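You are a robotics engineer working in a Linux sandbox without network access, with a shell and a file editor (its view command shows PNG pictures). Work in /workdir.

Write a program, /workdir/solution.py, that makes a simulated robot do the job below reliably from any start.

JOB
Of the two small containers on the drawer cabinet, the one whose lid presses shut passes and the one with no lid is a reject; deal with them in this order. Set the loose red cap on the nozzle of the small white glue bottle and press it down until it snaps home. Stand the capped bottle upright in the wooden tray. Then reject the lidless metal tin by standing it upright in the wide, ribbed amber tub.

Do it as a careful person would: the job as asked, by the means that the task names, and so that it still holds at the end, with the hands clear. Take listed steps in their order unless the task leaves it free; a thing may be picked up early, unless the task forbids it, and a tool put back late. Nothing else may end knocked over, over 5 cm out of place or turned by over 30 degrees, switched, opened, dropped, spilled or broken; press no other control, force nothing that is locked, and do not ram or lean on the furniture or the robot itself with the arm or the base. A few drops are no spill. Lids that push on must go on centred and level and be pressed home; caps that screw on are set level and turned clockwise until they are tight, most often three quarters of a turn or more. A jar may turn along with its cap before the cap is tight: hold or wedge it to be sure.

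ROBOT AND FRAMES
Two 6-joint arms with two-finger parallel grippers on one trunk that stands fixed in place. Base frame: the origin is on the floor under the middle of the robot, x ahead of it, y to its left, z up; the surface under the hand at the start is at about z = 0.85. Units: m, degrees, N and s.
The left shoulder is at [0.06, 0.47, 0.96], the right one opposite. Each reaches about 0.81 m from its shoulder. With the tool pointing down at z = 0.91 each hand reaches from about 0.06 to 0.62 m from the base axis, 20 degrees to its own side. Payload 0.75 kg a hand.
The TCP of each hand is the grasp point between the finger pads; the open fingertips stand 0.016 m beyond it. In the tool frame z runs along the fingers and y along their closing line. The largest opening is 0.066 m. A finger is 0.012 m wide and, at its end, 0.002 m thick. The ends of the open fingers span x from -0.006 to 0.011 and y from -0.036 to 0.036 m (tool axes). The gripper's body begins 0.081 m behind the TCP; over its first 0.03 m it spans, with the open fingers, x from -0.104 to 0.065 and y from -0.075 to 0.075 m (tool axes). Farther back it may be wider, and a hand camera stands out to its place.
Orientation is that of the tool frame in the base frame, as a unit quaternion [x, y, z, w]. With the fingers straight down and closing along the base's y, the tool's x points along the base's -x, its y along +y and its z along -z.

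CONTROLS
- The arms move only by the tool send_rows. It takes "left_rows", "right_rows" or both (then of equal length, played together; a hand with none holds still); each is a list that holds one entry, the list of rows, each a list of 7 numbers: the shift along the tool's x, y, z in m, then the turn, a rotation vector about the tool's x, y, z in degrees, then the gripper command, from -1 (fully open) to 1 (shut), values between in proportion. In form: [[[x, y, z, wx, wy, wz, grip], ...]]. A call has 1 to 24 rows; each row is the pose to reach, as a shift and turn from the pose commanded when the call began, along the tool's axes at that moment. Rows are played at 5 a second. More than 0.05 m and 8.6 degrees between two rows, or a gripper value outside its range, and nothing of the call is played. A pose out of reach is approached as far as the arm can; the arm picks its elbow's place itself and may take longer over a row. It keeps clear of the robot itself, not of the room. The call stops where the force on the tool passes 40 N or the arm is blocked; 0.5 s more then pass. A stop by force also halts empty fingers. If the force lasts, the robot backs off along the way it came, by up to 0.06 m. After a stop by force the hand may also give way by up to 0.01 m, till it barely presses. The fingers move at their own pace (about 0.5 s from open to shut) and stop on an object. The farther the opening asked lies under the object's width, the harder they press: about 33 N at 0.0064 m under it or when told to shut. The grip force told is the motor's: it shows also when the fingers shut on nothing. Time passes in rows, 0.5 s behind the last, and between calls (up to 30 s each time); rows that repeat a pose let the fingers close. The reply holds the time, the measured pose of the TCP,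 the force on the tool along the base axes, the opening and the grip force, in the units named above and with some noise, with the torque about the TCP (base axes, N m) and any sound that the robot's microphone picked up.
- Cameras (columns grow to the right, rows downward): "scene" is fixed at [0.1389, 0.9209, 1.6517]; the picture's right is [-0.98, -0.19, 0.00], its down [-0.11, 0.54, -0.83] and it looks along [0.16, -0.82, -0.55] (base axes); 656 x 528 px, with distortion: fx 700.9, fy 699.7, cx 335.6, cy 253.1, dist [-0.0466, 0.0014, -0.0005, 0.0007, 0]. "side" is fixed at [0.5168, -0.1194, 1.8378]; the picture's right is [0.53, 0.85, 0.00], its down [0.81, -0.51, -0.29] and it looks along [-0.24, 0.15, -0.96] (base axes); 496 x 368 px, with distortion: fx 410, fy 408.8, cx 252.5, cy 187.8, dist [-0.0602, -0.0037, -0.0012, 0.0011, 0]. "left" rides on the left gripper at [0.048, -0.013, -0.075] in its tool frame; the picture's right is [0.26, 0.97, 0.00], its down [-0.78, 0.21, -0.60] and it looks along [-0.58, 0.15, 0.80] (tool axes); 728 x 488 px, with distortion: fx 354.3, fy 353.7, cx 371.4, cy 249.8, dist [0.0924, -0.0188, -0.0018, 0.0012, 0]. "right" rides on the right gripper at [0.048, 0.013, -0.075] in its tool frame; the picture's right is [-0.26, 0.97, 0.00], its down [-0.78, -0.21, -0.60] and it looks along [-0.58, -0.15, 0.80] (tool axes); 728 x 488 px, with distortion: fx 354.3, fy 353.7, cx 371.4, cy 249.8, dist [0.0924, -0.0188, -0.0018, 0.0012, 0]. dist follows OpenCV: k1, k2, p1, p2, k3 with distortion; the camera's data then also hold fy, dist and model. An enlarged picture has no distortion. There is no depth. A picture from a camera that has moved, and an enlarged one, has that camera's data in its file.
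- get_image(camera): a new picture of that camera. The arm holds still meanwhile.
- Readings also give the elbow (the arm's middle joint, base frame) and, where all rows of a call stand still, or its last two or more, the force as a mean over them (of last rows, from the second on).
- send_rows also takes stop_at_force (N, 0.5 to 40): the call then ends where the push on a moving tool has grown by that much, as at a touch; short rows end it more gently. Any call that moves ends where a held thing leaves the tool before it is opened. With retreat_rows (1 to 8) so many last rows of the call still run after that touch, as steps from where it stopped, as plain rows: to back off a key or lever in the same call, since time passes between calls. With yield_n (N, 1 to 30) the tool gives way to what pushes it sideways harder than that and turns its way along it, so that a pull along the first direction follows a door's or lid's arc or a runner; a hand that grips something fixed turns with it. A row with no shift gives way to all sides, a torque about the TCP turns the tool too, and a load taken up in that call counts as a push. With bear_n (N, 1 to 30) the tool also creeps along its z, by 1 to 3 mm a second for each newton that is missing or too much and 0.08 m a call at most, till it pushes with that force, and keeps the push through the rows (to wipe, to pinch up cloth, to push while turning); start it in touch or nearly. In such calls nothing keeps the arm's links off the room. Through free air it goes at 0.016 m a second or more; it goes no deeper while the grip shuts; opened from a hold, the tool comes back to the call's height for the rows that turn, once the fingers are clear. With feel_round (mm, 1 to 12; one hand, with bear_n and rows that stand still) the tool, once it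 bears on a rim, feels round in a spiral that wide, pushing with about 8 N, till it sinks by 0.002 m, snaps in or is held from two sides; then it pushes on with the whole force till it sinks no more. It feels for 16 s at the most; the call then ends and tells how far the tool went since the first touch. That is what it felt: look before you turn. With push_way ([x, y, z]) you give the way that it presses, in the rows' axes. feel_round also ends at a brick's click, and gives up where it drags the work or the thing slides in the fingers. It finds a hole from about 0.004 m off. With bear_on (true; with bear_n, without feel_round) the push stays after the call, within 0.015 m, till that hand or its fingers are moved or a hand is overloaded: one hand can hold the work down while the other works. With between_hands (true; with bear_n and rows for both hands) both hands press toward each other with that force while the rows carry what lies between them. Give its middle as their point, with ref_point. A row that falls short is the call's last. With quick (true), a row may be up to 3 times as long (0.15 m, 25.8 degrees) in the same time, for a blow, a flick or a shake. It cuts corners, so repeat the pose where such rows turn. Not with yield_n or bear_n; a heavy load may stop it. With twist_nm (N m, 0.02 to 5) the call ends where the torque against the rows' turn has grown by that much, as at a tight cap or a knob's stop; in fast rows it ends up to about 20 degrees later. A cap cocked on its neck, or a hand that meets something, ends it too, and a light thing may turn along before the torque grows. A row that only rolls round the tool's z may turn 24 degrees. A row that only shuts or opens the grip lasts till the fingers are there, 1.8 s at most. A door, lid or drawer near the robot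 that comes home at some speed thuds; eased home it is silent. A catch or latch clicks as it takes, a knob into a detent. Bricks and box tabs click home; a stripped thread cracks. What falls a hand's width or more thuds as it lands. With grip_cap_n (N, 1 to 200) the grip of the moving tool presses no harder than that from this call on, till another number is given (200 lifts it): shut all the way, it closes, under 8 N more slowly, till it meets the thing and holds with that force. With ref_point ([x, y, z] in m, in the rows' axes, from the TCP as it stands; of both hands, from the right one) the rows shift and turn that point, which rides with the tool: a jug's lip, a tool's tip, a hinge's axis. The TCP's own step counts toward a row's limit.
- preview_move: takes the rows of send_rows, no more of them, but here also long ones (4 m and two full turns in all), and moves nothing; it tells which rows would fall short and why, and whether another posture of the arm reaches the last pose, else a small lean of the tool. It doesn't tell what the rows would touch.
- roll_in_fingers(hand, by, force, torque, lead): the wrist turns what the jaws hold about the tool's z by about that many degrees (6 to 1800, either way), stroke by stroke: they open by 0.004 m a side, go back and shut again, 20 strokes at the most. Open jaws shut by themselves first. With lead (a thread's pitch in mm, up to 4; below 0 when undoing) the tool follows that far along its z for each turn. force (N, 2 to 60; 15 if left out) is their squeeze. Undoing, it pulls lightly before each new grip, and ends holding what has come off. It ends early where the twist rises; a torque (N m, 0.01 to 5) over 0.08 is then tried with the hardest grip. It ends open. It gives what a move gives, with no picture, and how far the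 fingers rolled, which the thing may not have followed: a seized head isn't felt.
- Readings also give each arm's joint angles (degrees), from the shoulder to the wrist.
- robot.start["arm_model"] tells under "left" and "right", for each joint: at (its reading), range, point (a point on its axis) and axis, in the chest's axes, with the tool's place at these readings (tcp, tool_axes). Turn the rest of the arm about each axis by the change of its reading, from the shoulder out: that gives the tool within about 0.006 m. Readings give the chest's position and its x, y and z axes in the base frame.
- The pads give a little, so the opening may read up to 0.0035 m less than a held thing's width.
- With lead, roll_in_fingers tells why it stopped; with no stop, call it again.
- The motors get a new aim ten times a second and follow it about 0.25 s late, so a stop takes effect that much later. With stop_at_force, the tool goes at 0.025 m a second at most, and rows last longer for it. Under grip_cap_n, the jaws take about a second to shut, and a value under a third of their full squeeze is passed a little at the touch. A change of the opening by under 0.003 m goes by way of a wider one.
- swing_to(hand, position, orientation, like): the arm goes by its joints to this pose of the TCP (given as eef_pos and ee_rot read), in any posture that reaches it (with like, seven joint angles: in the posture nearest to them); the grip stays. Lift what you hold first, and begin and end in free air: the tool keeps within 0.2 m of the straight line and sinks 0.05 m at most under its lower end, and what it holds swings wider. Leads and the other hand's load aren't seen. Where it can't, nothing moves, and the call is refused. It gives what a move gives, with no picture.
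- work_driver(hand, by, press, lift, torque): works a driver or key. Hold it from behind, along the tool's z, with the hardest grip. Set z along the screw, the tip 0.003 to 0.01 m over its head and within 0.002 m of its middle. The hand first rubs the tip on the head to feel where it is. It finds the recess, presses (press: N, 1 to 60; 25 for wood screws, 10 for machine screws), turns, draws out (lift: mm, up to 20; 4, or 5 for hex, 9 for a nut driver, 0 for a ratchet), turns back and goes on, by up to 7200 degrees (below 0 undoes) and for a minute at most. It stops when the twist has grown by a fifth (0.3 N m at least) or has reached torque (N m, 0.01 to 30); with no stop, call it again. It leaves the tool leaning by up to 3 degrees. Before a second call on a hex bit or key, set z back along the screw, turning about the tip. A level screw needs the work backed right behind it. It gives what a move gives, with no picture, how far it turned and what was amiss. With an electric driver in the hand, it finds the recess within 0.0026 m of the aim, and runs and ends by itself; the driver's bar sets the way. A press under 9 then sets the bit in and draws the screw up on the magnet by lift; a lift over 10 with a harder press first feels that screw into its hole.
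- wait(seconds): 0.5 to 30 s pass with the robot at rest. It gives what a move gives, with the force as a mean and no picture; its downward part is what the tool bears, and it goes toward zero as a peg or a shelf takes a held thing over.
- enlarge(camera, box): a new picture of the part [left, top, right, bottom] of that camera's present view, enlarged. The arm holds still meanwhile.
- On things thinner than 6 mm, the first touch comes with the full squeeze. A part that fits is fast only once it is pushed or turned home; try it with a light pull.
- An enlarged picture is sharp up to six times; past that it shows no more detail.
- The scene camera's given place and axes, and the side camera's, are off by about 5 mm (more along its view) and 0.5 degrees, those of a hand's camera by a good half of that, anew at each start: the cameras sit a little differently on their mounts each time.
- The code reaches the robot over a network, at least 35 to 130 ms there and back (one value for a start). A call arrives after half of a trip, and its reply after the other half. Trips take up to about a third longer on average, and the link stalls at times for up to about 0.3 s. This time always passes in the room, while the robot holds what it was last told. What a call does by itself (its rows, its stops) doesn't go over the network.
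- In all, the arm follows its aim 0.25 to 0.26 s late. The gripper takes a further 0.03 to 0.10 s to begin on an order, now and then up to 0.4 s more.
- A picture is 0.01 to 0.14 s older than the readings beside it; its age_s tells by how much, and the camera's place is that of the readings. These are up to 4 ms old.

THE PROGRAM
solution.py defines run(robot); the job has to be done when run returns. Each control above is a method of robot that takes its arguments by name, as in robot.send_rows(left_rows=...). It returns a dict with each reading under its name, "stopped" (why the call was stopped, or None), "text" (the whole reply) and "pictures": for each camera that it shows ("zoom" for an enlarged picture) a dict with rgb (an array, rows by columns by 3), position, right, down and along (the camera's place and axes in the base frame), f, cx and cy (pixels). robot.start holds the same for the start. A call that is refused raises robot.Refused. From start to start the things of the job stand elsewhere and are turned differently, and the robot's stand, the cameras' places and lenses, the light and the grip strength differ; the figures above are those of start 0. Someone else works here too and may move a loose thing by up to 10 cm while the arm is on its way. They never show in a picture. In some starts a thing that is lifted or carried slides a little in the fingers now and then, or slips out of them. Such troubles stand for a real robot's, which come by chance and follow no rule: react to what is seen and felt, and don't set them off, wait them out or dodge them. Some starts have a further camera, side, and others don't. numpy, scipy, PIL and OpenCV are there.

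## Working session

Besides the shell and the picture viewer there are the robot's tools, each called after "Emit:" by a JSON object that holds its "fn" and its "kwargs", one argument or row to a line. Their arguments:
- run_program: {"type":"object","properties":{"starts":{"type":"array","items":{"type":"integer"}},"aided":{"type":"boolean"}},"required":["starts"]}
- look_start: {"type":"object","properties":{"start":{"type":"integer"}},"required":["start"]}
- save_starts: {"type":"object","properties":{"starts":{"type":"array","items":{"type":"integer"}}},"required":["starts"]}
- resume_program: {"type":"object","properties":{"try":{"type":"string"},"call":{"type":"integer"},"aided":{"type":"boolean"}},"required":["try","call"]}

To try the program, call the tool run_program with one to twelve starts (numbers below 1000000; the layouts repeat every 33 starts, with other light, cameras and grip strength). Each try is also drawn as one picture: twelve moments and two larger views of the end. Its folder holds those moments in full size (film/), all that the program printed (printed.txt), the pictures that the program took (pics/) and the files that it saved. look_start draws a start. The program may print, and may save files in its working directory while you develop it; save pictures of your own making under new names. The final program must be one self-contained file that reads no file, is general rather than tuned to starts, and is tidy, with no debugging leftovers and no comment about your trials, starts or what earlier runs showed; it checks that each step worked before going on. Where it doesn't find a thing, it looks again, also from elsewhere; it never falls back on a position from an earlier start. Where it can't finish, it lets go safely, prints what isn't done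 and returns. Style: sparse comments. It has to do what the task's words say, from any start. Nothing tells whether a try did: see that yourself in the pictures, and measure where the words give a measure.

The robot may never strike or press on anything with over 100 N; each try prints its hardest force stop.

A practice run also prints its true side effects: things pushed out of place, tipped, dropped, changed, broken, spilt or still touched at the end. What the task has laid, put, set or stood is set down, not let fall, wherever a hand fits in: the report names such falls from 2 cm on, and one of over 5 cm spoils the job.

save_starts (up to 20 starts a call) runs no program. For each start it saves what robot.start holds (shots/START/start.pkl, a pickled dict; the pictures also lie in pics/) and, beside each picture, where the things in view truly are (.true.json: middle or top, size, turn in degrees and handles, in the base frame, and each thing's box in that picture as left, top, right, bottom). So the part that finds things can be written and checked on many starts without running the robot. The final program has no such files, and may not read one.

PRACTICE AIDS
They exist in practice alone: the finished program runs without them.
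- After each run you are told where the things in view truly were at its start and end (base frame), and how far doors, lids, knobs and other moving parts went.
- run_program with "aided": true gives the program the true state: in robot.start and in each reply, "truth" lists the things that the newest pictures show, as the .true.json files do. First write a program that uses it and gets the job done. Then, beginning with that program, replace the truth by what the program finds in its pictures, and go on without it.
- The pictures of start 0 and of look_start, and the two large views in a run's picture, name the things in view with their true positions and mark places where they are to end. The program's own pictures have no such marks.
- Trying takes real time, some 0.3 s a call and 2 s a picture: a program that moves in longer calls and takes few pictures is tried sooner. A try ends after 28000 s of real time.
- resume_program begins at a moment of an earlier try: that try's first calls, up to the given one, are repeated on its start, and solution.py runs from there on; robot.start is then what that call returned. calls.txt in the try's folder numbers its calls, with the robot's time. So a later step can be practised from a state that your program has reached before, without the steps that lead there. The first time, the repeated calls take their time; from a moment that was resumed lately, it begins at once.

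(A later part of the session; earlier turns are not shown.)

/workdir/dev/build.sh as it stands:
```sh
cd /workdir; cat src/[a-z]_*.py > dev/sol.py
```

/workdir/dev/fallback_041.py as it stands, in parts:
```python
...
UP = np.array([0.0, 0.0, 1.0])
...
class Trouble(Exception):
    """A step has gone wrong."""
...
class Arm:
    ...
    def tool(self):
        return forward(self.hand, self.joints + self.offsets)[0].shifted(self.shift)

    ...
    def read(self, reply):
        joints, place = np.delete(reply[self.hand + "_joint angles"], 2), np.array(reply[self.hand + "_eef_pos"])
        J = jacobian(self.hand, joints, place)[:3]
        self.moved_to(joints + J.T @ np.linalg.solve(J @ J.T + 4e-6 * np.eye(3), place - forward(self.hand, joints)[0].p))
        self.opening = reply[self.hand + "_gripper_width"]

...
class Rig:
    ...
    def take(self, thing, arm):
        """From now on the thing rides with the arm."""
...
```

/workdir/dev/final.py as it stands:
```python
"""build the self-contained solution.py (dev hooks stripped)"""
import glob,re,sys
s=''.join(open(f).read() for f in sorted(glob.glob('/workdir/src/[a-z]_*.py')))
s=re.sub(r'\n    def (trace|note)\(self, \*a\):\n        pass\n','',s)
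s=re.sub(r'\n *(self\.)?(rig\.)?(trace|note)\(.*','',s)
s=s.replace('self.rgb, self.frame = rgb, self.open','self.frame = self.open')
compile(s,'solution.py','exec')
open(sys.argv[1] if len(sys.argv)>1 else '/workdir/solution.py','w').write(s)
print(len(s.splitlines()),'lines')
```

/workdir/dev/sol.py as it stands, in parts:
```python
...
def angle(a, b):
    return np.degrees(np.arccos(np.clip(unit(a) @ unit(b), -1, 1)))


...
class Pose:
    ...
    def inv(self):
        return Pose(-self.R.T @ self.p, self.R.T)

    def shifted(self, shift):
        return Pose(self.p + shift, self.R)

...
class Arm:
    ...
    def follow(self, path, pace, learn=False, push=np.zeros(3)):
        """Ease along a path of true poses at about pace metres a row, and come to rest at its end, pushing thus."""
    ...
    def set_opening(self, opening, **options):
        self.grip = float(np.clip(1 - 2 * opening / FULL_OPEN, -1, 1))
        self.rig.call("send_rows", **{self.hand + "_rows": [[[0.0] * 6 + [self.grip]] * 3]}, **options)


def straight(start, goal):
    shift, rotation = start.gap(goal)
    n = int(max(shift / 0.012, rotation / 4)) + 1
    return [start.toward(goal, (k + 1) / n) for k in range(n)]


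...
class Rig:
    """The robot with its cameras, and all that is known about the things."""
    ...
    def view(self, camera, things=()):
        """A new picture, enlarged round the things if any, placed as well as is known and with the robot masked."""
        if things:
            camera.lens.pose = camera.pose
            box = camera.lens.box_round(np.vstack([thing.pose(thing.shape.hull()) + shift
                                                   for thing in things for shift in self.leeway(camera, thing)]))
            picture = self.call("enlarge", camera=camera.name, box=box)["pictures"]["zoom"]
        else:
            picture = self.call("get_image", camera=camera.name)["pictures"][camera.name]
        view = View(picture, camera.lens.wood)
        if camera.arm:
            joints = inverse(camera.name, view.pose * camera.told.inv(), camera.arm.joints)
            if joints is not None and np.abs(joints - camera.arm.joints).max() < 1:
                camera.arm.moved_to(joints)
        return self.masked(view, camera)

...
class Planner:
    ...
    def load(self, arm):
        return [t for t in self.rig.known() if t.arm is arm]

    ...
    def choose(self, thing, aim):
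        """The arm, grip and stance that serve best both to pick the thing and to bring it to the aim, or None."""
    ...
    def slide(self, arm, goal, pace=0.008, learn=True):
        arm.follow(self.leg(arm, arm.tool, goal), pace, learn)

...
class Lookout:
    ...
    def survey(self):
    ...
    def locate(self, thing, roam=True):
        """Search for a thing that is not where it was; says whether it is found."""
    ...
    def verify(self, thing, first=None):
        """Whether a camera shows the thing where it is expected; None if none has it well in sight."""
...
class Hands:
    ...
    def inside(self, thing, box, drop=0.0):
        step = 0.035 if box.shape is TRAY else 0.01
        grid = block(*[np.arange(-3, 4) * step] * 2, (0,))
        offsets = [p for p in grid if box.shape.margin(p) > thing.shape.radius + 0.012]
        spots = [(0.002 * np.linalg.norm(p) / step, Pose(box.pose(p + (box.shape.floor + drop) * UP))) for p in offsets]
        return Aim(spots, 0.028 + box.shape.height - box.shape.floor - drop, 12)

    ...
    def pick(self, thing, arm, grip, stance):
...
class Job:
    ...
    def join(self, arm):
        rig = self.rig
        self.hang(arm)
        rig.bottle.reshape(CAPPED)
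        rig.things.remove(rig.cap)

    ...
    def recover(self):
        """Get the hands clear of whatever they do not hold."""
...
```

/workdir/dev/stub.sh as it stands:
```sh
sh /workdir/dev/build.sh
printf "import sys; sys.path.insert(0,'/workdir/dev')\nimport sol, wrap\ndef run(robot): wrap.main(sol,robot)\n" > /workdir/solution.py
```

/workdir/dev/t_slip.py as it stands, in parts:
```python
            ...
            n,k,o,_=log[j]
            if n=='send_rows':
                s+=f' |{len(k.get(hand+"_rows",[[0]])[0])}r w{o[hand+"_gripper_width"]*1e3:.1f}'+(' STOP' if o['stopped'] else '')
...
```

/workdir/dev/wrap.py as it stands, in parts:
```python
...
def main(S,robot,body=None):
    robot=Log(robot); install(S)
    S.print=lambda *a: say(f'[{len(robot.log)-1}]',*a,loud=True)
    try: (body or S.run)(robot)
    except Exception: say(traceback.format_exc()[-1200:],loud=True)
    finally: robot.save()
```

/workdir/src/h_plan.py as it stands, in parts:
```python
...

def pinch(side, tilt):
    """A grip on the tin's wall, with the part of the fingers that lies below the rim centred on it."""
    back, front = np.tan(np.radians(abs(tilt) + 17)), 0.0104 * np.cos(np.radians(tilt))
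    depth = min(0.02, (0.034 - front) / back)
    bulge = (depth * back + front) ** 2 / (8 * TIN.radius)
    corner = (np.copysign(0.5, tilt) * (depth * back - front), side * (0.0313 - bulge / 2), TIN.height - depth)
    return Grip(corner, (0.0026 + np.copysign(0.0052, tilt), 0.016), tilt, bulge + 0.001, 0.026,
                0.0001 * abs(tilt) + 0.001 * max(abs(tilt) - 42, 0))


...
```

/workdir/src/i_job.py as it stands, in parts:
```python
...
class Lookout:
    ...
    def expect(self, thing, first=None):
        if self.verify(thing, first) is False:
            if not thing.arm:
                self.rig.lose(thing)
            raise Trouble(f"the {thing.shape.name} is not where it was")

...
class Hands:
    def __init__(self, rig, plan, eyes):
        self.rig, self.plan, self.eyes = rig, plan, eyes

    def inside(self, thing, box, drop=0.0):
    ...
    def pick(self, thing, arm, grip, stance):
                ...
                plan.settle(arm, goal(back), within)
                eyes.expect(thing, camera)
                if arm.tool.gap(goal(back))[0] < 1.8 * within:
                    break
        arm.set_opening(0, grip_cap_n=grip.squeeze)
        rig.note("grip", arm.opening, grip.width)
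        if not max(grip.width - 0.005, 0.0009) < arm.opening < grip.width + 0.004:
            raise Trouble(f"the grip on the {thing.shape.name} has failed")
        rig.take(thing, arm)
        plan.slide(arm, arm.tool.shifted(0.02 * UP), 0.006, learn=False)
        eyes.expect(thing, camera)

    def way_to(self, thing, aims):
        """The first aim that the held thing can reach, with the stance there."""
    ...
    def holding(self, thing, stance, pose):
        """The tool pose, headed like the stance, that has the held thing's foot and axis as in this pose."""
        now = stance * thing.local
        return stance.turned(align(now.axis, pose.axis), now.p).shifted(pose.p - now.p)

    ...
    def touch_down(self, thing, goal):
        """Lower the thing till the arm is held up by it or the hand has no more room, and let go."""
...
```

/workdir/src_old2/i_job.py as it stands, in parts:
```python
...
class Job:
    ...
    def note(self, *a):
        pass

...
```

```bash
cd /workdir; awk '$1>=78' runs/041_start26/calls.txt | tr '\n' ';' | sed 's/send_rows/R/g; s/enlarge/z/g; s/get_image/G/g; s/ s / /g'; echo; echo; awk '$1>=75' runs/041_start31/calls.txt | tr '\n' ';' | sed 's/send_rows/R/g; s/enlarge/z/g; s/get_image/G/g; s/ s / /g'; ls runs/041_start26/pics | grep png | tr '\n' ' '
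```

```text
78 168.1 R;79 169.9 R;80 170.1 z;81 170.8 G;82 171.2 z;83 176.9 R;84 177.1 z;85 181.7 R;86 182.5 swing_to;87 185.2 wait;88 186.6 R;89 189.5 R;90 189.6 G;91 190.1 z;92 197.4 z;93 204.5 G;94 206.0 z;95 209.3 R;96 209.5 z;97 209.7 z;98 209.9 z;99 222.2 R;100 225.2 R;101 225.2 G;102 225.5 z;103 228.1 R;104 228.2 G;105 229.7 z;106 232.2 R;107 235.1 R;108 235.2 z;109 237.8 R;110 239.6 R;111 241.5 R;112 241.8 z;113 244.5 R;114 246.9 R;115 247.1 z;116 251.0 R;117 251.9 swing_to;118 254.5 wait;119 255.9 R;120 256.1 G;121 267.7 z;122 269.2 G;123 269.7 z;124 273.2 R;125 273.4 z;126 273.6 z;127 273.8 z;128 283.9 R;129 286.7 R;130 286.9 G;131 287.4 z;132 290.1 R;133 290.2 G;134 291.8 z;135 293.5 R;136 296.5 R;137 296.6 z;138 299.5 R;139 301.4 R;140 303.2 R;141 305.1 R;142 306.9 R;143 307.1 z;144 308.7 R;145 311.2 R;146 311.3 z;147 315.6 R;148 315.8 z;149 316.4 G;150 317.3 z;151 319.9 R;152 320.0 z;153 320.7 z;154 325.8 R;155 325.9 z;156 329.8 R;157 332.0 R;158 333.4 R;159 336.5 R;160 336.7 z;161 342.4 R;162 343.8 R;163 344.0 z;164 346.5 z;165 346.8 z;166 347.1 z;

75 165.3 R;76 165.5 z;77 167.5 R;78 167.6 z;79 169.3 R;80 171.7 R;81 171.9 z;82 175.5 R;83 176.4 swing_to;84 179.0 wait;85 180.4 R;86 180.6 G;87 188.3 z;88 193.1 R;89 193.2 z;90 193.4 z;91 215.8 R;92 219.4 R;93 219.5 G;94 219.9 z;95 223.3 R;96 225.1 R;97 228.4 R;98 228.5 G;99 228.8 z;100 230.2 R;101 233.2 R;102 233.3 z;103 236.1 R;104 237.9 R;105 239.8 R;106 241.6 R;107 243.4 R;108 243.6 z;109 246.9 R;110 248.8 R;111 250.6 R;112 252.4 R;113 254.3 R;114 254.4 z;115 256.4 R;116 258.3 R;117 258.4 z;118 260.0 R;119 262.4 R;120 262.6 z;121 267.5 R;122 268.3 swing_to;123 270.9 wait;124 273.2 R;125 276.1 R;126 276.2 G;127 282.2 z;128 293.9 z;129 295.5 G;130 302.8 z;131 307.2 R;132 307.4 z;133 307.7 z;134 307.8 z;135 331.1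 R;136 335.2 R;137 335.3 G;138 335.6 z;139 338.2 R;140 338.4 G;141 338.7 z;142 340.1 R;143 342.9 R;144 343.1 z;145 345.7 R;146 345.8 z;147 347.7 R;148 350.2 R;149 350.3 z;150 357.0 R;151 362.5 R;152 364.9 R;153 368.6 R;154 368.7 z;155 369.0 G;156 371.1 R;157 371.2 z;158 373.3 R;159 373.4 z;160 375.9 R;161 378.0 R;162 379.2 R;163 382.2 R;164 389.0 R;165 389.2 G;166 392.3 z;167 394.9 R;168 395.1 G;169 397.9 z;170 398.6 z;171 399.5 z;172 400.2 G;173 401.2 z;174 402.1 z;175 404.9 wait;176 411.6 R;177 411.8 G;178 415.3 z;179 418.0 R;180 418.2 G;181 421.4 z;182 423.1 R;183 426.1 R;184 426.3 z;185 429.2 R;186 431.0 R;187 432.9 R;188 434.7 R;189 436.6 R;190 436.7 z;191 438.3 R;192 440.9 R;193 441.1 z;194 446.3 R;195 451.0 R;196 452.8 R;197 453.0 z;198 454.8 G;199 455.3 z;200 458.2 R;201 458.3 z;202 458.6 G;203 459.0 z;204 464.2 R;205 464.3 z;206 469.1 R;207 469.3 z;208 472.6 R;209 474.7 R;210 476.5 R;211 479.6 R;212 479.7 z;213 485.4 R;214 487.0 R;215 487.2 z;216 490.0 z;217 490.3 z;218 490.8 z;000_left.png 000_right.png 000_scene.png 000_side.png 003_zoom.png 004_zoom.png 006_zoom.png 007_zoom.png 009_zoom.png 013_right.png 014_zoom.png 017_right.png 018_zoom.png 022_zoom.png 025_zoom.png 028_zoom.png 032_right.png 035_left.png 036_zoom.png 037_zoom.png 038_zoom.png 039_zoom.png 042_zoom.png 043_zoom.png 044_zoom.png 045_zoom.png 055_zoom.png 062_zoom.png 063_right.png 064_zoom.png 067_zoom.png 069_zoom.png 076_zoom.png 081_left.png 082_zoom.png 085_left.png 086_zoom.png 090_zoom.png 092_zoom.png 096_zoom.png 101_zoom.png 102_left.png 103_zoom.png 106_zoom.png 113_scene.png 114_zoom.png 115_zoom.png 116_side.png 118_zoom.png 120_zoom.png 121_zoom.png 122_zoom.png 126_left.png 127_zoom.png 129_left.png 130_zoom.png 134_zoom.png 138_zoom.png 141_zoom.png 147_scene.png 148_zoom.png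 149_side.png 150_zoom.png 153_zoom.png 154_zoom.png 155_zoom.png 159_left.png 160_zoom.png 162_left.png 163_zoom.png 166_zoom.png 173_zoom.png 176_zoom.png 178_zoom.png 179_left.png 180_zoom.png 183_zoom.png 184_zoom.png 186_zoom.png 191_zoom.png 195_zoom.png 196_zoom.png 197_zoom.png 198_zoom.png 
```

```bash
cd /workdir; cat > dev/mont.py <<'E'
import sys,cv2,numpy as np
out=sys.argv[1]; ims=[]
for f in sys.argv[2:]:
    im=cv2.imread(f); s=min(420/im.shape[1],330/im.shape[0]); im=cv2.resize(im,None,fx=s,fy=s,interpolation=cv2.INTER_AREA)
    c=np.zeros((330,420,3),np.uint8); c[:im.shape[0],:im.shape[1]]=im; cv2.putText(c,f.split('/')[-1][:-4],(4,16),0,0.55,(0,255,255),2); ims.append(c)
while len(ims)%3: ims.append(np.zeros_like(ims[0]))
cv2.imwrite(out,np.vstack([np.hstack(ims[i:i+3]) for i in range(0,len(ims),3)]))
E
P=runs/041_start26/pics; python dev/mont.py v/m26.png $P/092_zoom.png $P/096_zoom.png $P/101_zoom.png $P/106_zoom.png $P/114_zoom.png $P/138_zoom.png $P/141_zoom.png $P/148_zoom.png $P/176_zoom.png; ls runs/041_start31/pics | grep png | tail -62 | tr '\n' ' '
```

```text
103_zoom.png 109_scene.png 110_zoom.png 113_zoom.png 114_zoom.png 118_left.png 119_zoom.png 124_left.png 125_zoom.png 128_zoom.png 135_zoom.png 141_zoom.png 145_zoom.png 148_zoom.png 155_scene.png 156_zoom.png 157_zoom.png 159_side.png 160_zoom.png 162_zoom.png 163_zoom.png 164_zoom.png 168_left.png 169_zoom.png 171_left.png 172_zoom.png 175_zoom.png 177_zoom.png 181_zoom.png 186_zoom.png 188_left.png 190_zoom.png 192_zoom.png 199_left.png 200_zoom.png 202_left.png 203_zoom.png 204_zoom.png 205_zoom.png 206_scene.png 207_zoom.png 208_zoom.png 211_left.png 212_zoom.png 214_left.png 215_zoom.png 219_zoom.png 225_zoom.png 228_zoom.png 233_zoom.png 234_left.png 235_zoom.png 237_zoom.png 238_left.png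 239_zoom.png 241_zoom.png 243_zoom.png 249_zoom.png 252_zoom.png 253_zoom.png 254_zoom.png 255_zoom.png 
```

View /workdir/v/m26.png

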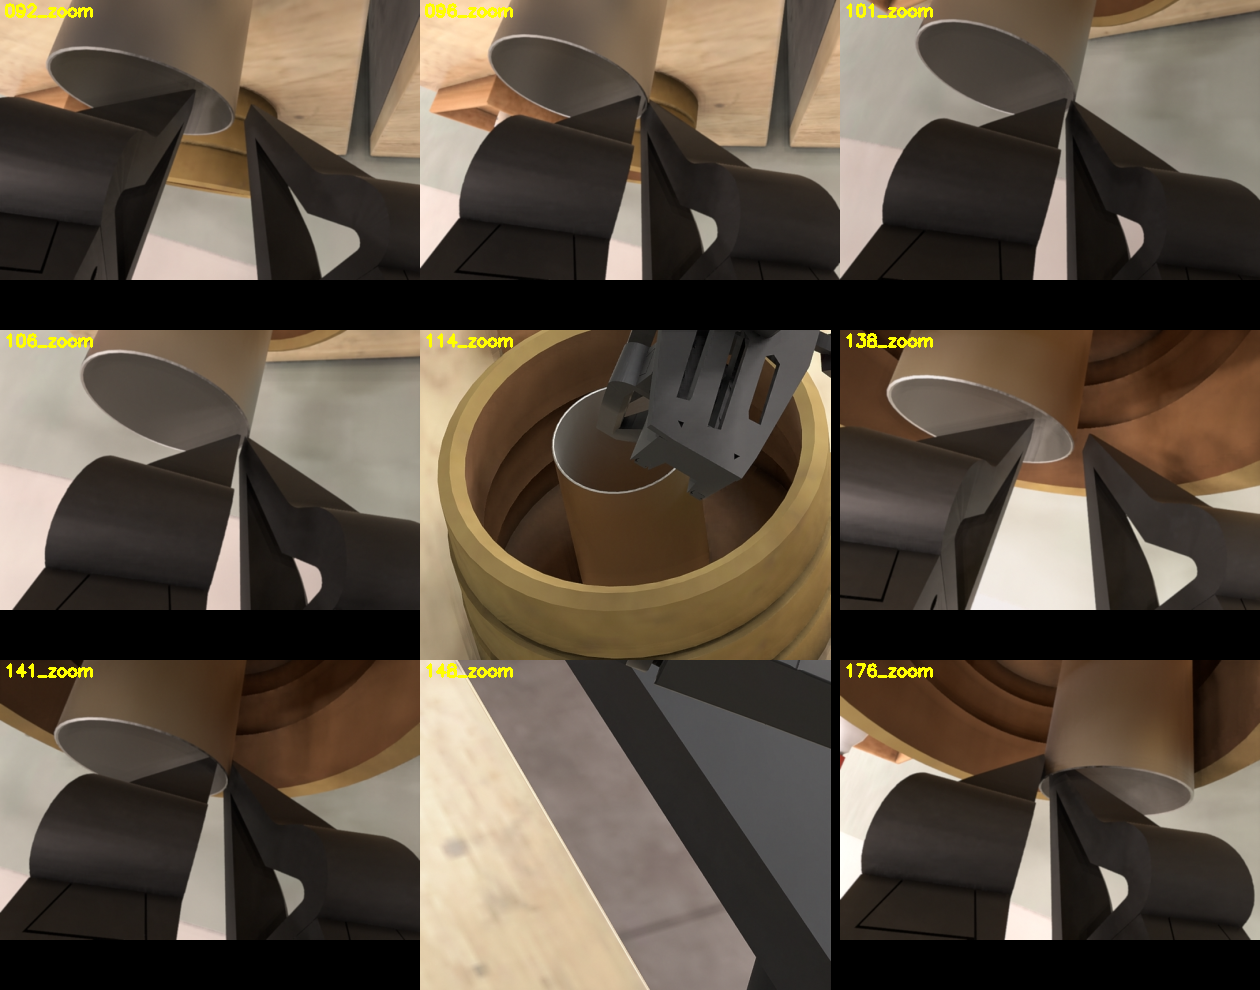

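```bash
cd /workdir; cat > dev/t_slide.py <<'E'
"""held thing's pose in the own camera's frame, look by look"""
import pickle,glob,sys,numpy as np
sys.path.insert(0,'dev'); import sol as S
np.set_printoptions(precision=1,suppress=True,linewidth=200)
rows=[]
for d in sorted(sum((glob.glob(f'runs/{r}_*') for r in sys.argv[1:]),[])):
    try: fits=pickle.load(open(d+'/fits.pkl','rb'))
    except Exception: continue
    prev={}; s=''
    for f in fits:
        if f['cam'] not in('left','right') or f['sup']<.7: continue
        key=(f['name'],f['cam'])
        V=S.Pose(*f['vpose']); P=S.Pose(*f['pose']); rel=V.inv()*P
        h={'tin':.1,'cap':.016,'bottle':.099}.get(f['name'])
        if h is None or np.linalg.norm(rel([0,0,h]))>.125: continue
        if key in prev and f['held'] and f['i']-prev[key][0]<9:
            old=prev[key][1]; dd=old.inv()(rel([0,0,h]))-[0,0,h]; a=S.angle(old.axis,rel.axis)
            rows.append((f['name'],dd[2]*1e3,a,d,f['i']))
            if abs(dd[2])>.0022 or a>5: s+=f" {f['name']}[{f['i']}] dz{dd[2]*1e3:.1f} a{a:.0f}{'' if prev[key][2] else '(first)'};"
        prev[key]=(f['i'],rel,f['held'])
    if s: print(d[5:],s)
print(len(rows))
E
OMP_NUM_THREADS=1 python dev/t_slide.py 034 037 038 039 040
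```

```text
034_start102  bottle[45] dz30.4 a1(first);
034_start107  tin[94] dz0.4 a6(first);
034_start116  bottle[47] dz27.3 a1(first);
034_start117  bottle[44] dz28.6 a0(first);
034_start119  bottle[47] dz26.3 a0(first);
037_start134  bottle[42] dz28.5 a0(first);
037_start135  bottle[42] dz28.5 a1(first);
037_start136  bottle[50] dz31.4 a1(first); tin[90] dz-0.5 a9;
037_start137  bottle[42] dz31.1 a1(first); tin[88] dz2.4 a6(first); tin[92] dz-1.2 a7;
037_start140  bottle[43] dz30.9 a0(first); tin[75] dz2.8 a7(first);
037_start143  tin[85] dz-1.2 a11;
038_start145  bottle[47] dz27.0 a2(first);
038_start147  bottle[42] dz30.9 a2(first);
038_start148  bottle[49] dz30.8 a0(first);
038_start149  bottle[44] dz30.3 a1(first);
038_start150  bottle[46] dz30.6 a0(first);
038_start151  bottle[45] dz29.4 a1(first);
038_start153  bottle[43] dz29.6 a1(first); tin[100] dz-1.2 a7;
038_start154  bottle[44] dz29.8 a0(first);
038_start170  tin[94] dz-5.7 a4;
039_start107  bottle[49] dz30.1 a0(first);
039_start119  bottle[44] dz26.8 a0(first); tin[79] dz-6.4 a5(first); tin[106] dz-3.6 a4(first); tin[110] dz5.6 a3;
039_start143  bottle[55] dz26.1 a0(first);
039_start171  bottle[44] dz30.4 a1(first);
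039_start174  tin[81] dz2.7 a6(first);
039_start177  bottle[48] dz29.1 a1(first);
039_start186  bottle[41] dz30.4 a0(first);
039_start99  bottle[49] dz29.2 a1(first); tin[139] dz2.8 a7(first);
040_start113  bottle[44] dz25.0 a1(first);
040_start140  tin[83] dz1.6 a6(first);
040_start186  bottle[44] dz27.5 a0(first);
040_start80  bottle[48] dz28.5 a0(first);
759
```

```bash
cd /workdir; cat > dev/exp10.py <<'E'
"""does the tin pinch hold by itself: repeated lifts with one grip"""
import sol as S, wrap, numpy as np, json
def body(robot):
    cfg=json.load(open('/workdir/dev/plan10.json'))
    job=S.Job(robot); rig,plan,eyes,hands=job.rig,job.plan,job.eyes,job.hands
    eyes.survey(); tin=rig.tin
    for t in rig.things:
        if not t.local: eyes.locate(t)
    for _ in range(3):
        try:
            arm,grip,stance=plan.choose(tin,hands.inside(tin,rig.tub))
            grip.squeeze=cfg.get('squeeze',200)
            hands.pick(tin,arm,grip,stance); break
        except S.Trouble as e:
            S.print('T',str(e)[:40]); job.recover()
            if not tin.local: eyes.locate(tin)
    cam=rig.cameras[arm.hand]
    def state():
        tips=tin.local.inv()(np.array([[-.0026,0,.016],[.0078,0,.016]]))
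        return f'{(0.1-tips[:,2].min())*1e3:.1f}/{S.angle(tin.local.axis,grip.held.axis):.0f}/{arm.opening*1e3:.1f}'
    out=[f'tilt{S.angle(grip.held.axis,-S.UP):.0f} F{robot.log[-2][2][arm.hand+"_finger_force"]:.0f}',state()]
    low=arm.tool
    try:
        for k in range(cfg.get('cycles',6)):
            for h in (0.125,0):
                plan.slide(arm,low.shifted(h*S.UP),0.014,learn=False); eyes.verify(tin,cam); out.append(state())
    except S.Trouble as e: out.append(str(e)[:18])
    S.print(' '.join(out))
def run(robot): wrap.main(S,robot,body)
E
echo '{"cycles":5}' > dev/plan10.json; sh dev/build.sh; printf "import sys; sys.path.insert(0,'/workdir/dev')\nfrom exp10 import run\n" > solution.py
```

```text
(no output)
```

Emit:
{"fn": "run_program", "kwargs": {
  "starts": [26,31,119,171,132,135,144,146],
  "aided": true
}}

```text
start 26: the program ran to its end; ended at 127 s after 57 calls; force stops 0; side effects: swab tin is still touched; picture: runs/042_start26/film.png
truly, at the start (base frame, m): labelled thin-glue bottle middle [0.344, -0.06, 0.902], turned -1.0 degrees; wooden tray top [0.525, -0.24, 0.858], turned 88.0 degrees; swab tin middle [0.353, 0.143, 0.9], turned 178.0 degrees; wax tub top [0.561, 0.04, 0.862], turned -35.0 degrees; nozzle cap middle [0.405, 0.0, 0.862], turned 90.0 degrees; amber glue tub middle [0.561, 0.04, 0.907], turned -35.0 degrees; wooden tray middle [0.525, -0.24, 0.875], turned 90.0 degrees; lid middle [0.48, 0.42, 1.033], turned -100.0 degrees; wood-glue bottle middle [0.48, 0.42, 0.944], turned -100.0 degrees; top abrasives cabinet drawer middle [0.471, -0.08, 0.719], slid to 0.0 (shut 0.0, open 0.385)
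truly, at the end (base frame, m): labelled thin-glue bottle middle [0.344, -0.06, 0.902], turned -1.0 degrees; wooden tray top [0.525, -0.24, 0.858], turned 88.0 degrees; swab tin middle [0.451, 0.161, 0.918], turned 166.0 degrees; wax tub top [0.561, 0.04, 0.862], turned -35.0 degrees; nozzle cap middle [0.405, 0.0, 0.862], turned 90.0 degrees; amber glue tub middle [0.561, 0.04, 0.907], turned -35.0 degrees; wood-glue bottle middle [0.48, 0.42, 0.944], turned -100.0 degrees; lid middle [0.48, 0.42, 1.033], turned -100.0 degrees; top abrasives cabinet drawer middle [0.471, -0.08, 0.719], slid to 0.0 (shut 0.0, open 0.385); wooden tray middle [0.525, -0.24, 0.875], turned 90.0 degrees
truly, parts that move: top abrasives cabinet drawer slides from 0 (shut) to 385 (open) mm: 0 at the start, 0 to 0 on the way, 0 at the end; second abrasives cabinet drawer slides from 0 (shut) to 385 (open) mm: 0 at the start, 0 to 0 on the way, 0 at the end
[20] T the tin has been moved
[57] tilt40 F29 17.1/0/4.0 17.6/3/3.9 17.2/3/3.9 17.0/3/3.9 16.8/3/3.9 16.7/3/3.9 16.6/3/3.9 16.6/3/3.9 16.5/3/3.9 16.5/3/3.9 16.5/3/3.9

start 31: the program ran to its end; ended at 152 s after 70 calls; force stops 0; side effects: swab tin is still touched; picture: runs/042_start31/film.png
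truly, at the start (base frame, m): labelled thin-glue bottle middle [0.382, -0.071, 0.902], turned 120.0 degrees; wooden tray top [0.476, -0.24, 0.858], turned 88.0 degrees; swab tin middle [0.357, 0.109, 0.9], turned -95.0 degrees; wax tub top [0.594, 0.008, 0.862], turned -85.0 degrees; nozzle cap middle [0.356, 0.0, 0.862], turned 90.0 degrees; wooden tray middle [0.476, -0.24, 0.875], turned 90.0 degrees; amber glue tub middle [0.594, 0.008, 0.907], turned -85.0 degrees; lid middle [0.53, 0.42, 1.033], turned -100.0 degrees
truly, at the end (base frame, m): labelled thin-glue bottle middle [0.382, -0.071, 0.902], turned 120.0 degrees; wooden tray top [0.476, -0.24, 0.858], turned 88.0 degrees; swab tin middle [0.392, 0.064, 0.917], turned -86.0 degrees; wax tub top [0.594, 0.008, 0.862], turned -85.0 degrees; nozzle cap middle [0.356, 0.0, 0.862], turned 90.0 degrees; amber glue tub middle [0.594, 0.008, 0.907], turned -85.0 degrees; top abrasives cabinet drawer middle [0.521, -0.08, 0.719], slid to 0.0 (shut 0.0, open 0.385); wooden tray middle [0.476, -0.24, 0.875], turned 90.0 degrees; wood-glue bottle middle [0.53, 0.42, 0.944], turned -100.0 degrees; lid middle [0.53, 0.42, 1.033], turned -100.0 degrees; second abrasives cabinet drawer middle [0.521, -0.08, 0.573], slid to 0.0 (shut 0.0, open 0.385)
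truly, parts that move: top abrasives cabinet drawer slides from 0 (shut) to 385 (open) mm: 0 at the start, 0 to 0 on the way, 0 at the end; second abrasives cabinet drawer slides from 0 (shut) to 385 (open) mm: 0 at the start, 0 to 0 on the way, 0 at the end
[19] T the tin is not where it was
[70] tilt45 F27 15.8/2/4.7 15.4/3/4.5 15.3/3/4.5 15.2/3/4.5 15.1/3/4.4 15.1/3/4.4 15.2/3/4.4 15.1/3/4.3 15.1/3/4.3 15.0/3/4.3 15.0/3/4.3

start 119: the program ran to its end; ended at 91 s after 42 calls; force stops 0; side effects: swab tin is still touched; picture: runs/042_start119/film.png
truly, at the start (base frame, m): labelled thin-glue bottle middle [0.495, -0.078, 0.902], turned -136.0 degrees; wooden tray top [0.431, -0.24, 0.858], turned 88.0 degrees; swab tin middle [0.369, 0.162, 0.9], turned -174.0 degrees; wax tub top [0.563, 0.095, 0.862], turned -161.0 degrees; nozzle cap middle [0.311, 0.0, 0.862], turned 90.0 degrees; wooden tray middle [0.431, -0.24, 0.875], turned 90.0 degrees; amber glue tub middle [0.563, 0.095, 0.907], turned -161.0 degrees; lid middle [0.48, 0.42, 1.033], turned -100.0 degrees; wood-glue bottle middle [0.48, 0.42, 0.944], turned -100.0 degrees; top abrasives cabinet drawer middle [0.471, -0.08, 0.719], slid to 0.0 (shut 0.0, open 0.385)
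truly, at the end (base frame, m): labelled thin-glue bottle middle [0.495, -0.078, 0.902], turned -136.0 degrees; wooden tray top [0.431, -0.24, 0.858], turned 88.0 degrees; swab tin middle [0.375, 0.153, 0.914], turned 175.0 degrees; wax tub top [0.563, 0.095, 0.862], turned -161.0 degrees; nozzle cap middle [0.311, 0.0, 0.862], turned 90.0 degrees; amber glue tub middle [0.563, 0.095, 0.907], turned -161.0 degrees; wood-glue bottle middle [0.48, 0.42, 0.944], turned -100.0 degrees; lid middle [0.48, 0.42, 1.033], turned -100.0 degrees; top abrasives cabinet drawer middle [0.471, -0.08, 0.719], slid to 0.0 (shut 0.0, open 0.385); wooden tray middle [0.431, -0.24, 0.875], turned 90.0 degrees
truly, parts that move: top abrasives cabinet drawer slides from 0 (shut) to 385 (open) mm: 0 at the start, 0 to 0 on the way, 0 at the end
[42] tilt30 F21 21.1/1/4.5 20.8/1/4.5 20.6/1/4.5 20.4/1/4.5 20.8/5/4.2 20.3/5/4.2 20.0/5/4.2 19.9/5/4.2 19.7/5/4.2 19.7/5/4.2 19.6/5/4.2

start 171: the program ran to its end; ended at 92 s after 42 calls; force stops 0; side effects: swab tin is still touched; picture: runs/042_start171/film.png
truly, at the start (base frame, m): labelled thin-glue bottle middle [0.46, 0.107, 0.902], turned -11.0 degrees; wooden tray top [0.53, -0.119, 0.858], turned 88.0 degrees; swab tin middle [0.408, 0.227, 0.9], turned 104.0 degrees; wax tub top [0.623, 0.109, 0.862], turned 96.0 degrees; nozzle cap middle [0.41, 0.121, 0.862], turned 90.0 degrees; wooden tray middle [0.53, -0.119, 0.875], turned 90.0 degrees; lid middle [0.53, 0.47, 1.033], turned -100.0 degrees; amber glue tub middle [0.623, 0.109, 0.907], turned 96.0 degrees; wood-glue bottle middle [0.53, 0.47, 0.944], turned -100.0 degrees
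truly, at the end (base frame, m): labelled thin-glue bottle middle [0.46, 0.107, 0.902], turned -11.0 degrees; wooden tray top [0.53, -0.119, 0.858], turned 88.0 degrees; swab tin middle [0.414, 0.226, 0.916], turned 112.0 degrees; wax tub top [0.623, 0.109, 0.862], turned 96.0 degrees; nozzle cap middle [0.41, 0.121, 0.862], turned 90.0 degrees; wood-glue bottle middle [0.53, 0.47, 0.944], turned -100.0 degrees; lid middle [0.53, 0.47, 1.033], turned -100.0 degrees; amber glue tub middle [0.623, 0.109, 0.907], turned 96.0 degrees; top abrasives cabinet drawer middle [0.521, -0.03, 0.719], slid to 0.0 (shut 0.0, open 0.385); wooden tray middle [0.53, -0.119, 0.875], turned 90.0 degrees; clean swab middle [0.641, 0.616, 0.854], turned 90.0 degrees
truly, parts that move: top abrasives cabinet drawer slides from 0 (shut) to 385 (open) mm: 0 at the start, 0 to 0 on the way, 0 at the end
[42] tilt40 F34 17.7/3/5.0 17.5/3/5.0 17.3/3/4.9 17.2/3/4.9 17.2/3/4.9 17.1/3/4.9 17.1/3/4.9 17.1/3/4.9 17.0/3/4.4 17.0/3/4.4 17.0/3/4.4

start 132: the program ran to its end; ended at 106 s after 43 calls; force stops 0; side effects: swab tin is still touched; picture: runs/042_start132/film.png
truly, at the start (base frame, m): labelled thin-glue bottle middle [0.306, 0.008, 0.902], turned -41.0 degrees; wooden tray top [0.435, -0.19, 0.858], turned 88.0 degrees; swab tin middle [0.33, 0.156, 0.9], turned 150.0 degrees; wax tub top [0.562, 0.107, 0.862], turned 56.0 degrees; nozzle cap middle [0.315, 0.05, 0.862], turned 90.0 degrees; wooden tray middle [0.435, -0.19, 0.875], turned 90.0 degrees; amber glue tub middle [0.562, 0.107, 0.907], turned 56.0 degrees; lid middle [0.48, 0.47, 1.033], turned -100.0 degrees; top abrasives cabinet drawer middle [0.471, -0.03, 0.719], slid to 0.0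 (shut 0.0, open 0.385)
truly, at the end (base frame, m): labelled thin-glue bottle middle [0.306, 0.008, 0.902], turned -41.0 degrees; wooden tray top [0.435, -0.19, 0.858], turned 88.0 degrees; swab tin middle [0.334, 0.15, 0.919], turned 139.0 degrees; wax tub top [0.562, 0.107, 0.862], turned 56.0 degrees; nozzle cap middle [0.315, 0.05, 0.862], turned 90.0 degrees; amber glue tub middle [0.562, 0.107, 0.907], turned 56.0 degrees; top abrasives cabinet drawer middle [0.471, -0.03, 0.719], slid to 0.0 (shut 0.0, open 0.385); wooden tray middle [0.435, -0.19, 0.875], turned 90.0 degrees; wood-glue bottle middle [0.48, 0.47, 0.944], turned -100.0 degrees; lid middle [0.48, 0.47, 1.033], turned -100.0 degrees
truly, parts that move: top abrasives cabinet drawer slides from 0 (shut) to 385 (open) mm: 0 at the start, 0 to 0 on the way, 0 at the end; second abrasives cabinet drawer slides from 0 (shut) to 385 (open) mm: 0 at the start, 0 to 0 on the way, 0 at the end
[43] tilt30 F33 19.6/0/3.7 19.6/0/3.7 19.6/0/3.7 19.6/0/3.7 19.6/0/3.7 19.6/0/3.7 19.6/0/3.7 19.6/0/3.7 19.6/0/3.7 19.6/0/3.7 19.6/0/3.7

start 135: the program ran to its end; ended at 122 s after 56 calls; force stops 0; side effects: swab tin is still touched; picture: runs/042_start135/film.png
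truly, at the start (base frame, m): labelled thin-glue bottle middle [0.465, -0.032, 0.902], turned 42.0 degrees; wooden tray top [0.427, -0.19, 0.858], turned 88.0 degrees; swab tin middle [0.312, 0.154, 0.9], turned 20.0 degrees; wax tub top [0.538, 0.137, 0.862], turned 155.0 degrees; nozzle cap middle [0.307, 0.05, 0.862], turned 90.0 degrees; wooden tray middle [0.427, -0.19, 0.875], turned 90.0 degrees; amber glue tub middle [0.538, 0.137, 0.907], turned 155.0 degrees; lid middle [0.48, 0.47, 1.033], turned -100.0 degrees; top abrasives cabinet drawer middle [0.471, -0.03, 0.719], slid to 0.0 (shut 0.0, open 0.385)
truly, at the end (base frame, m): labelled thin-glue bottle middle [0.465, -0.032, 0.902], turned 42.0 degrees; wooden tray top [0.427, -0.19, 0.858], turned 88.0 degrees; swab tin middle [0.356, 0.113, 0.921], turned 7.0 degrees; wax tub top [0.538, 0.137, 0.862], turned 155.0 degrees; nozzle cap middle [0.307, 0.05, 0.862], turned 90.0 degrees; amber glue tub middle [0.538, 0.137, 0.907], turned 155.0 degrees; top abrasives cabinet drawer middle [0.471, -0.03, 0.719], slid to 0.0 (shut 0.0, open 0.385); wooden tray middle [0.427, -0.19, 0.875], turned 90.0 degrees; wood-glue bottle middle [0.48, 0.47, 0.944], turned -100.0 degrees; lid middle [0.48, 0.47, 1.033], turned -100.0 degrees; second abrasives cabinet drawer middle [0.471, -0.03, 0.573], slid to 0.0 (shut 0.0, open 0.385)
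truly, parts that move: top abrasives cabinet drawer slides from 0 (shut) to 385 (open) mm: 0 at the start, 0 to 0 on the way, 0 at the end; second abrasives cabinet drawer slides from 0 (shut) to 385 (open) mm: 0 at the start, 0 to 0 on the way, 0 at the end
[21] T the tin has been moved
[56] tilt30 F33 20.0/6/3.1 19.7/6/3.1 19.5/6/3.1 19.4/6/3.1 19.4/6/3.1 19.3/6/3.1 19.3/6/3.1 19.3/6/3.1 19.3/6/3.1 19.2/6/3.1 19.2/6/3.1

start 144: the program ran to its end; ended at 103 s after 43 calls; force stops 0; side effects: swab tin is still touched; picture: runs/042_start144/film.png
truly, at the start (base frame, m): labelled thin-glue bottle middle [0.324, -0.072, 0.902], turned -36.0 degrees; wooden tray top [0.524, -0.24, 0.858], turned 88.0 degrees; swab tin middle [0.303, 0.131, 0.9], turned 15.0 degrees; wax tub top [0.545, 0.007, 0.862], turned 179.0 degrees; nozzle cap middle [0.404, 0.0, 0.862], turned 90.0 degrees; wooden tray middle [0.524, -0.24, 0.875], turned 90.0 degrees; amber glue tub middle [0.545, 0.007, 0.907], turned 179.0 degrees; lid middle [0.48, 0.42, 1.033], turned -100.0 degrees; top abrasives cabinet drawer middle [0.471, -0.08, 0.719], slid to 0.0 (shut 0.0, open 0.385); wood-glue bottle middle [0.48, 0.42, 0.944], turned -100.0 degrees
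truly, at the end (base frame, m): labelled thin-glue bottle middle [0.324, -0.072, 0.902], turned -36.0 degrees; wooden tray top [0.524, -0.24, 0.858], turned 88.0 degrees; swab tin middle [0.308, 0.122, 0.915], turned 26.0 degrees; wax tub top [0.545, 0.007, 0.862], turned 179.0 degrees; nozzle cap middle [0.404, 0.0, 0.862], turned 90.0 degrees; amber glue tub middle [0.545, 0.007, 0.907], turned 179.0 degrees; wood-glue bottle middle [0.48, 0.42, 0.944], turned -100.0 degrees; lid middle [0.48, 0.42, 1.033], turned -100.0 degrees; top abrasives cabinet drawer middle [0.471, -0.08, 0.719], slid to 0.0 (shut 0.0, open 0.385); wooden tray middle [0.524, -0.24, 0.875], turned 90.0 degrees
truly, parts that move: top abrasives cabinet drawer slides from 0 (shut) to 385 (open) mm: 0 at the start, 0 to 0 on the way, 0 at the end
[43] tilt40 F24 17.7/2/3.9 17.4/2/3.7 16.9/3/3.7 16.6/3/3.7 16.4/3/3.7 16.2/3/3.7 16.1/3/3.7 16.0/3/3.7 15.9/3/3.7 16.7/6/3.5 16.4/6/3.5

start 146: the program ran to its end; ended at 95 s after 45 calls; force stops 0; side effects: swab tin is still touched; picture: runs/042_start146/film.png
truly, at the start (base frame, m): labelled thin-glue bottle middle [0.577, 0.04, 0.902], turned -136.0 degrees; wooden tray top [0.53, -0.137, 0.858], turned 88.0 degrees; swab tin middle [0.377, 0.207, 0.9], turned -50.0 degrees; wax tub top [0.56, 0.191, 0.862], turned -92.0 degrees; nozzle cap middle [0.41, 0.103, 0.862], turned 90.0 degrees; amber glue tub middle [0.56, 0.191, 0.907], turned -92.0 degrees; wooden tray middle [0.53, -0.137, 0.875], turned 90.0 degrees; lid middle [0.53, 0.47, 1.033], turned -100.0 degrees; wood-glue bottle middle [0.53, 0.47, 0.944], turned -100.0 degrees
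truly, at the end (base frame, m): labelled thin-glue bottle middle [0.577, 0.04, 0.902], turned -136.0 degrees; wooden tray top [0.53, -0.137, 0.858], turned 88.0 degrees; swab tin middle [0.384, 0.203, 0.921], turned -43.0 degrees; wax tub top [0.56, 0.191, 0.862], turned -92.0 degrees; nozzle cap middle [0.41, 0.103, 0.862], turned 90.0 degrees; amber glue tub middle [0.56, 0.191, 0.907], turned -92.0 degrees; wood-glue bottle middle [0.53, 0.47, 0.944], turned -100.0 degrees; lid middle [0.53, 0.47, 1.033], turned -100.0 degrees; top abrasives cabinet drawer middle [0.521, -0.03, 0.719], slid to 0.0 (shut 0.0, open 0.385); wooden tray middle [0.53, -0.137, 0.875], turned 90.0 degrees
truly, parts that move: top abrasives cabinet drawer slides from 0 (shut) to 385 (open) mm: 0 at the start, 0 to 0 on the way, 0 at the end
[45] tilt25 F29 20.9/3/3.5 20.9/3/2.9 20.6/3/2.9 20.5/3/2.9 20.3/3/2.9 20.3/3/2.9 20.2/3/2.9 20.1/3/2.9 20.1/3/2.9 20.1/3/2.9 20.0/3/2.9
```

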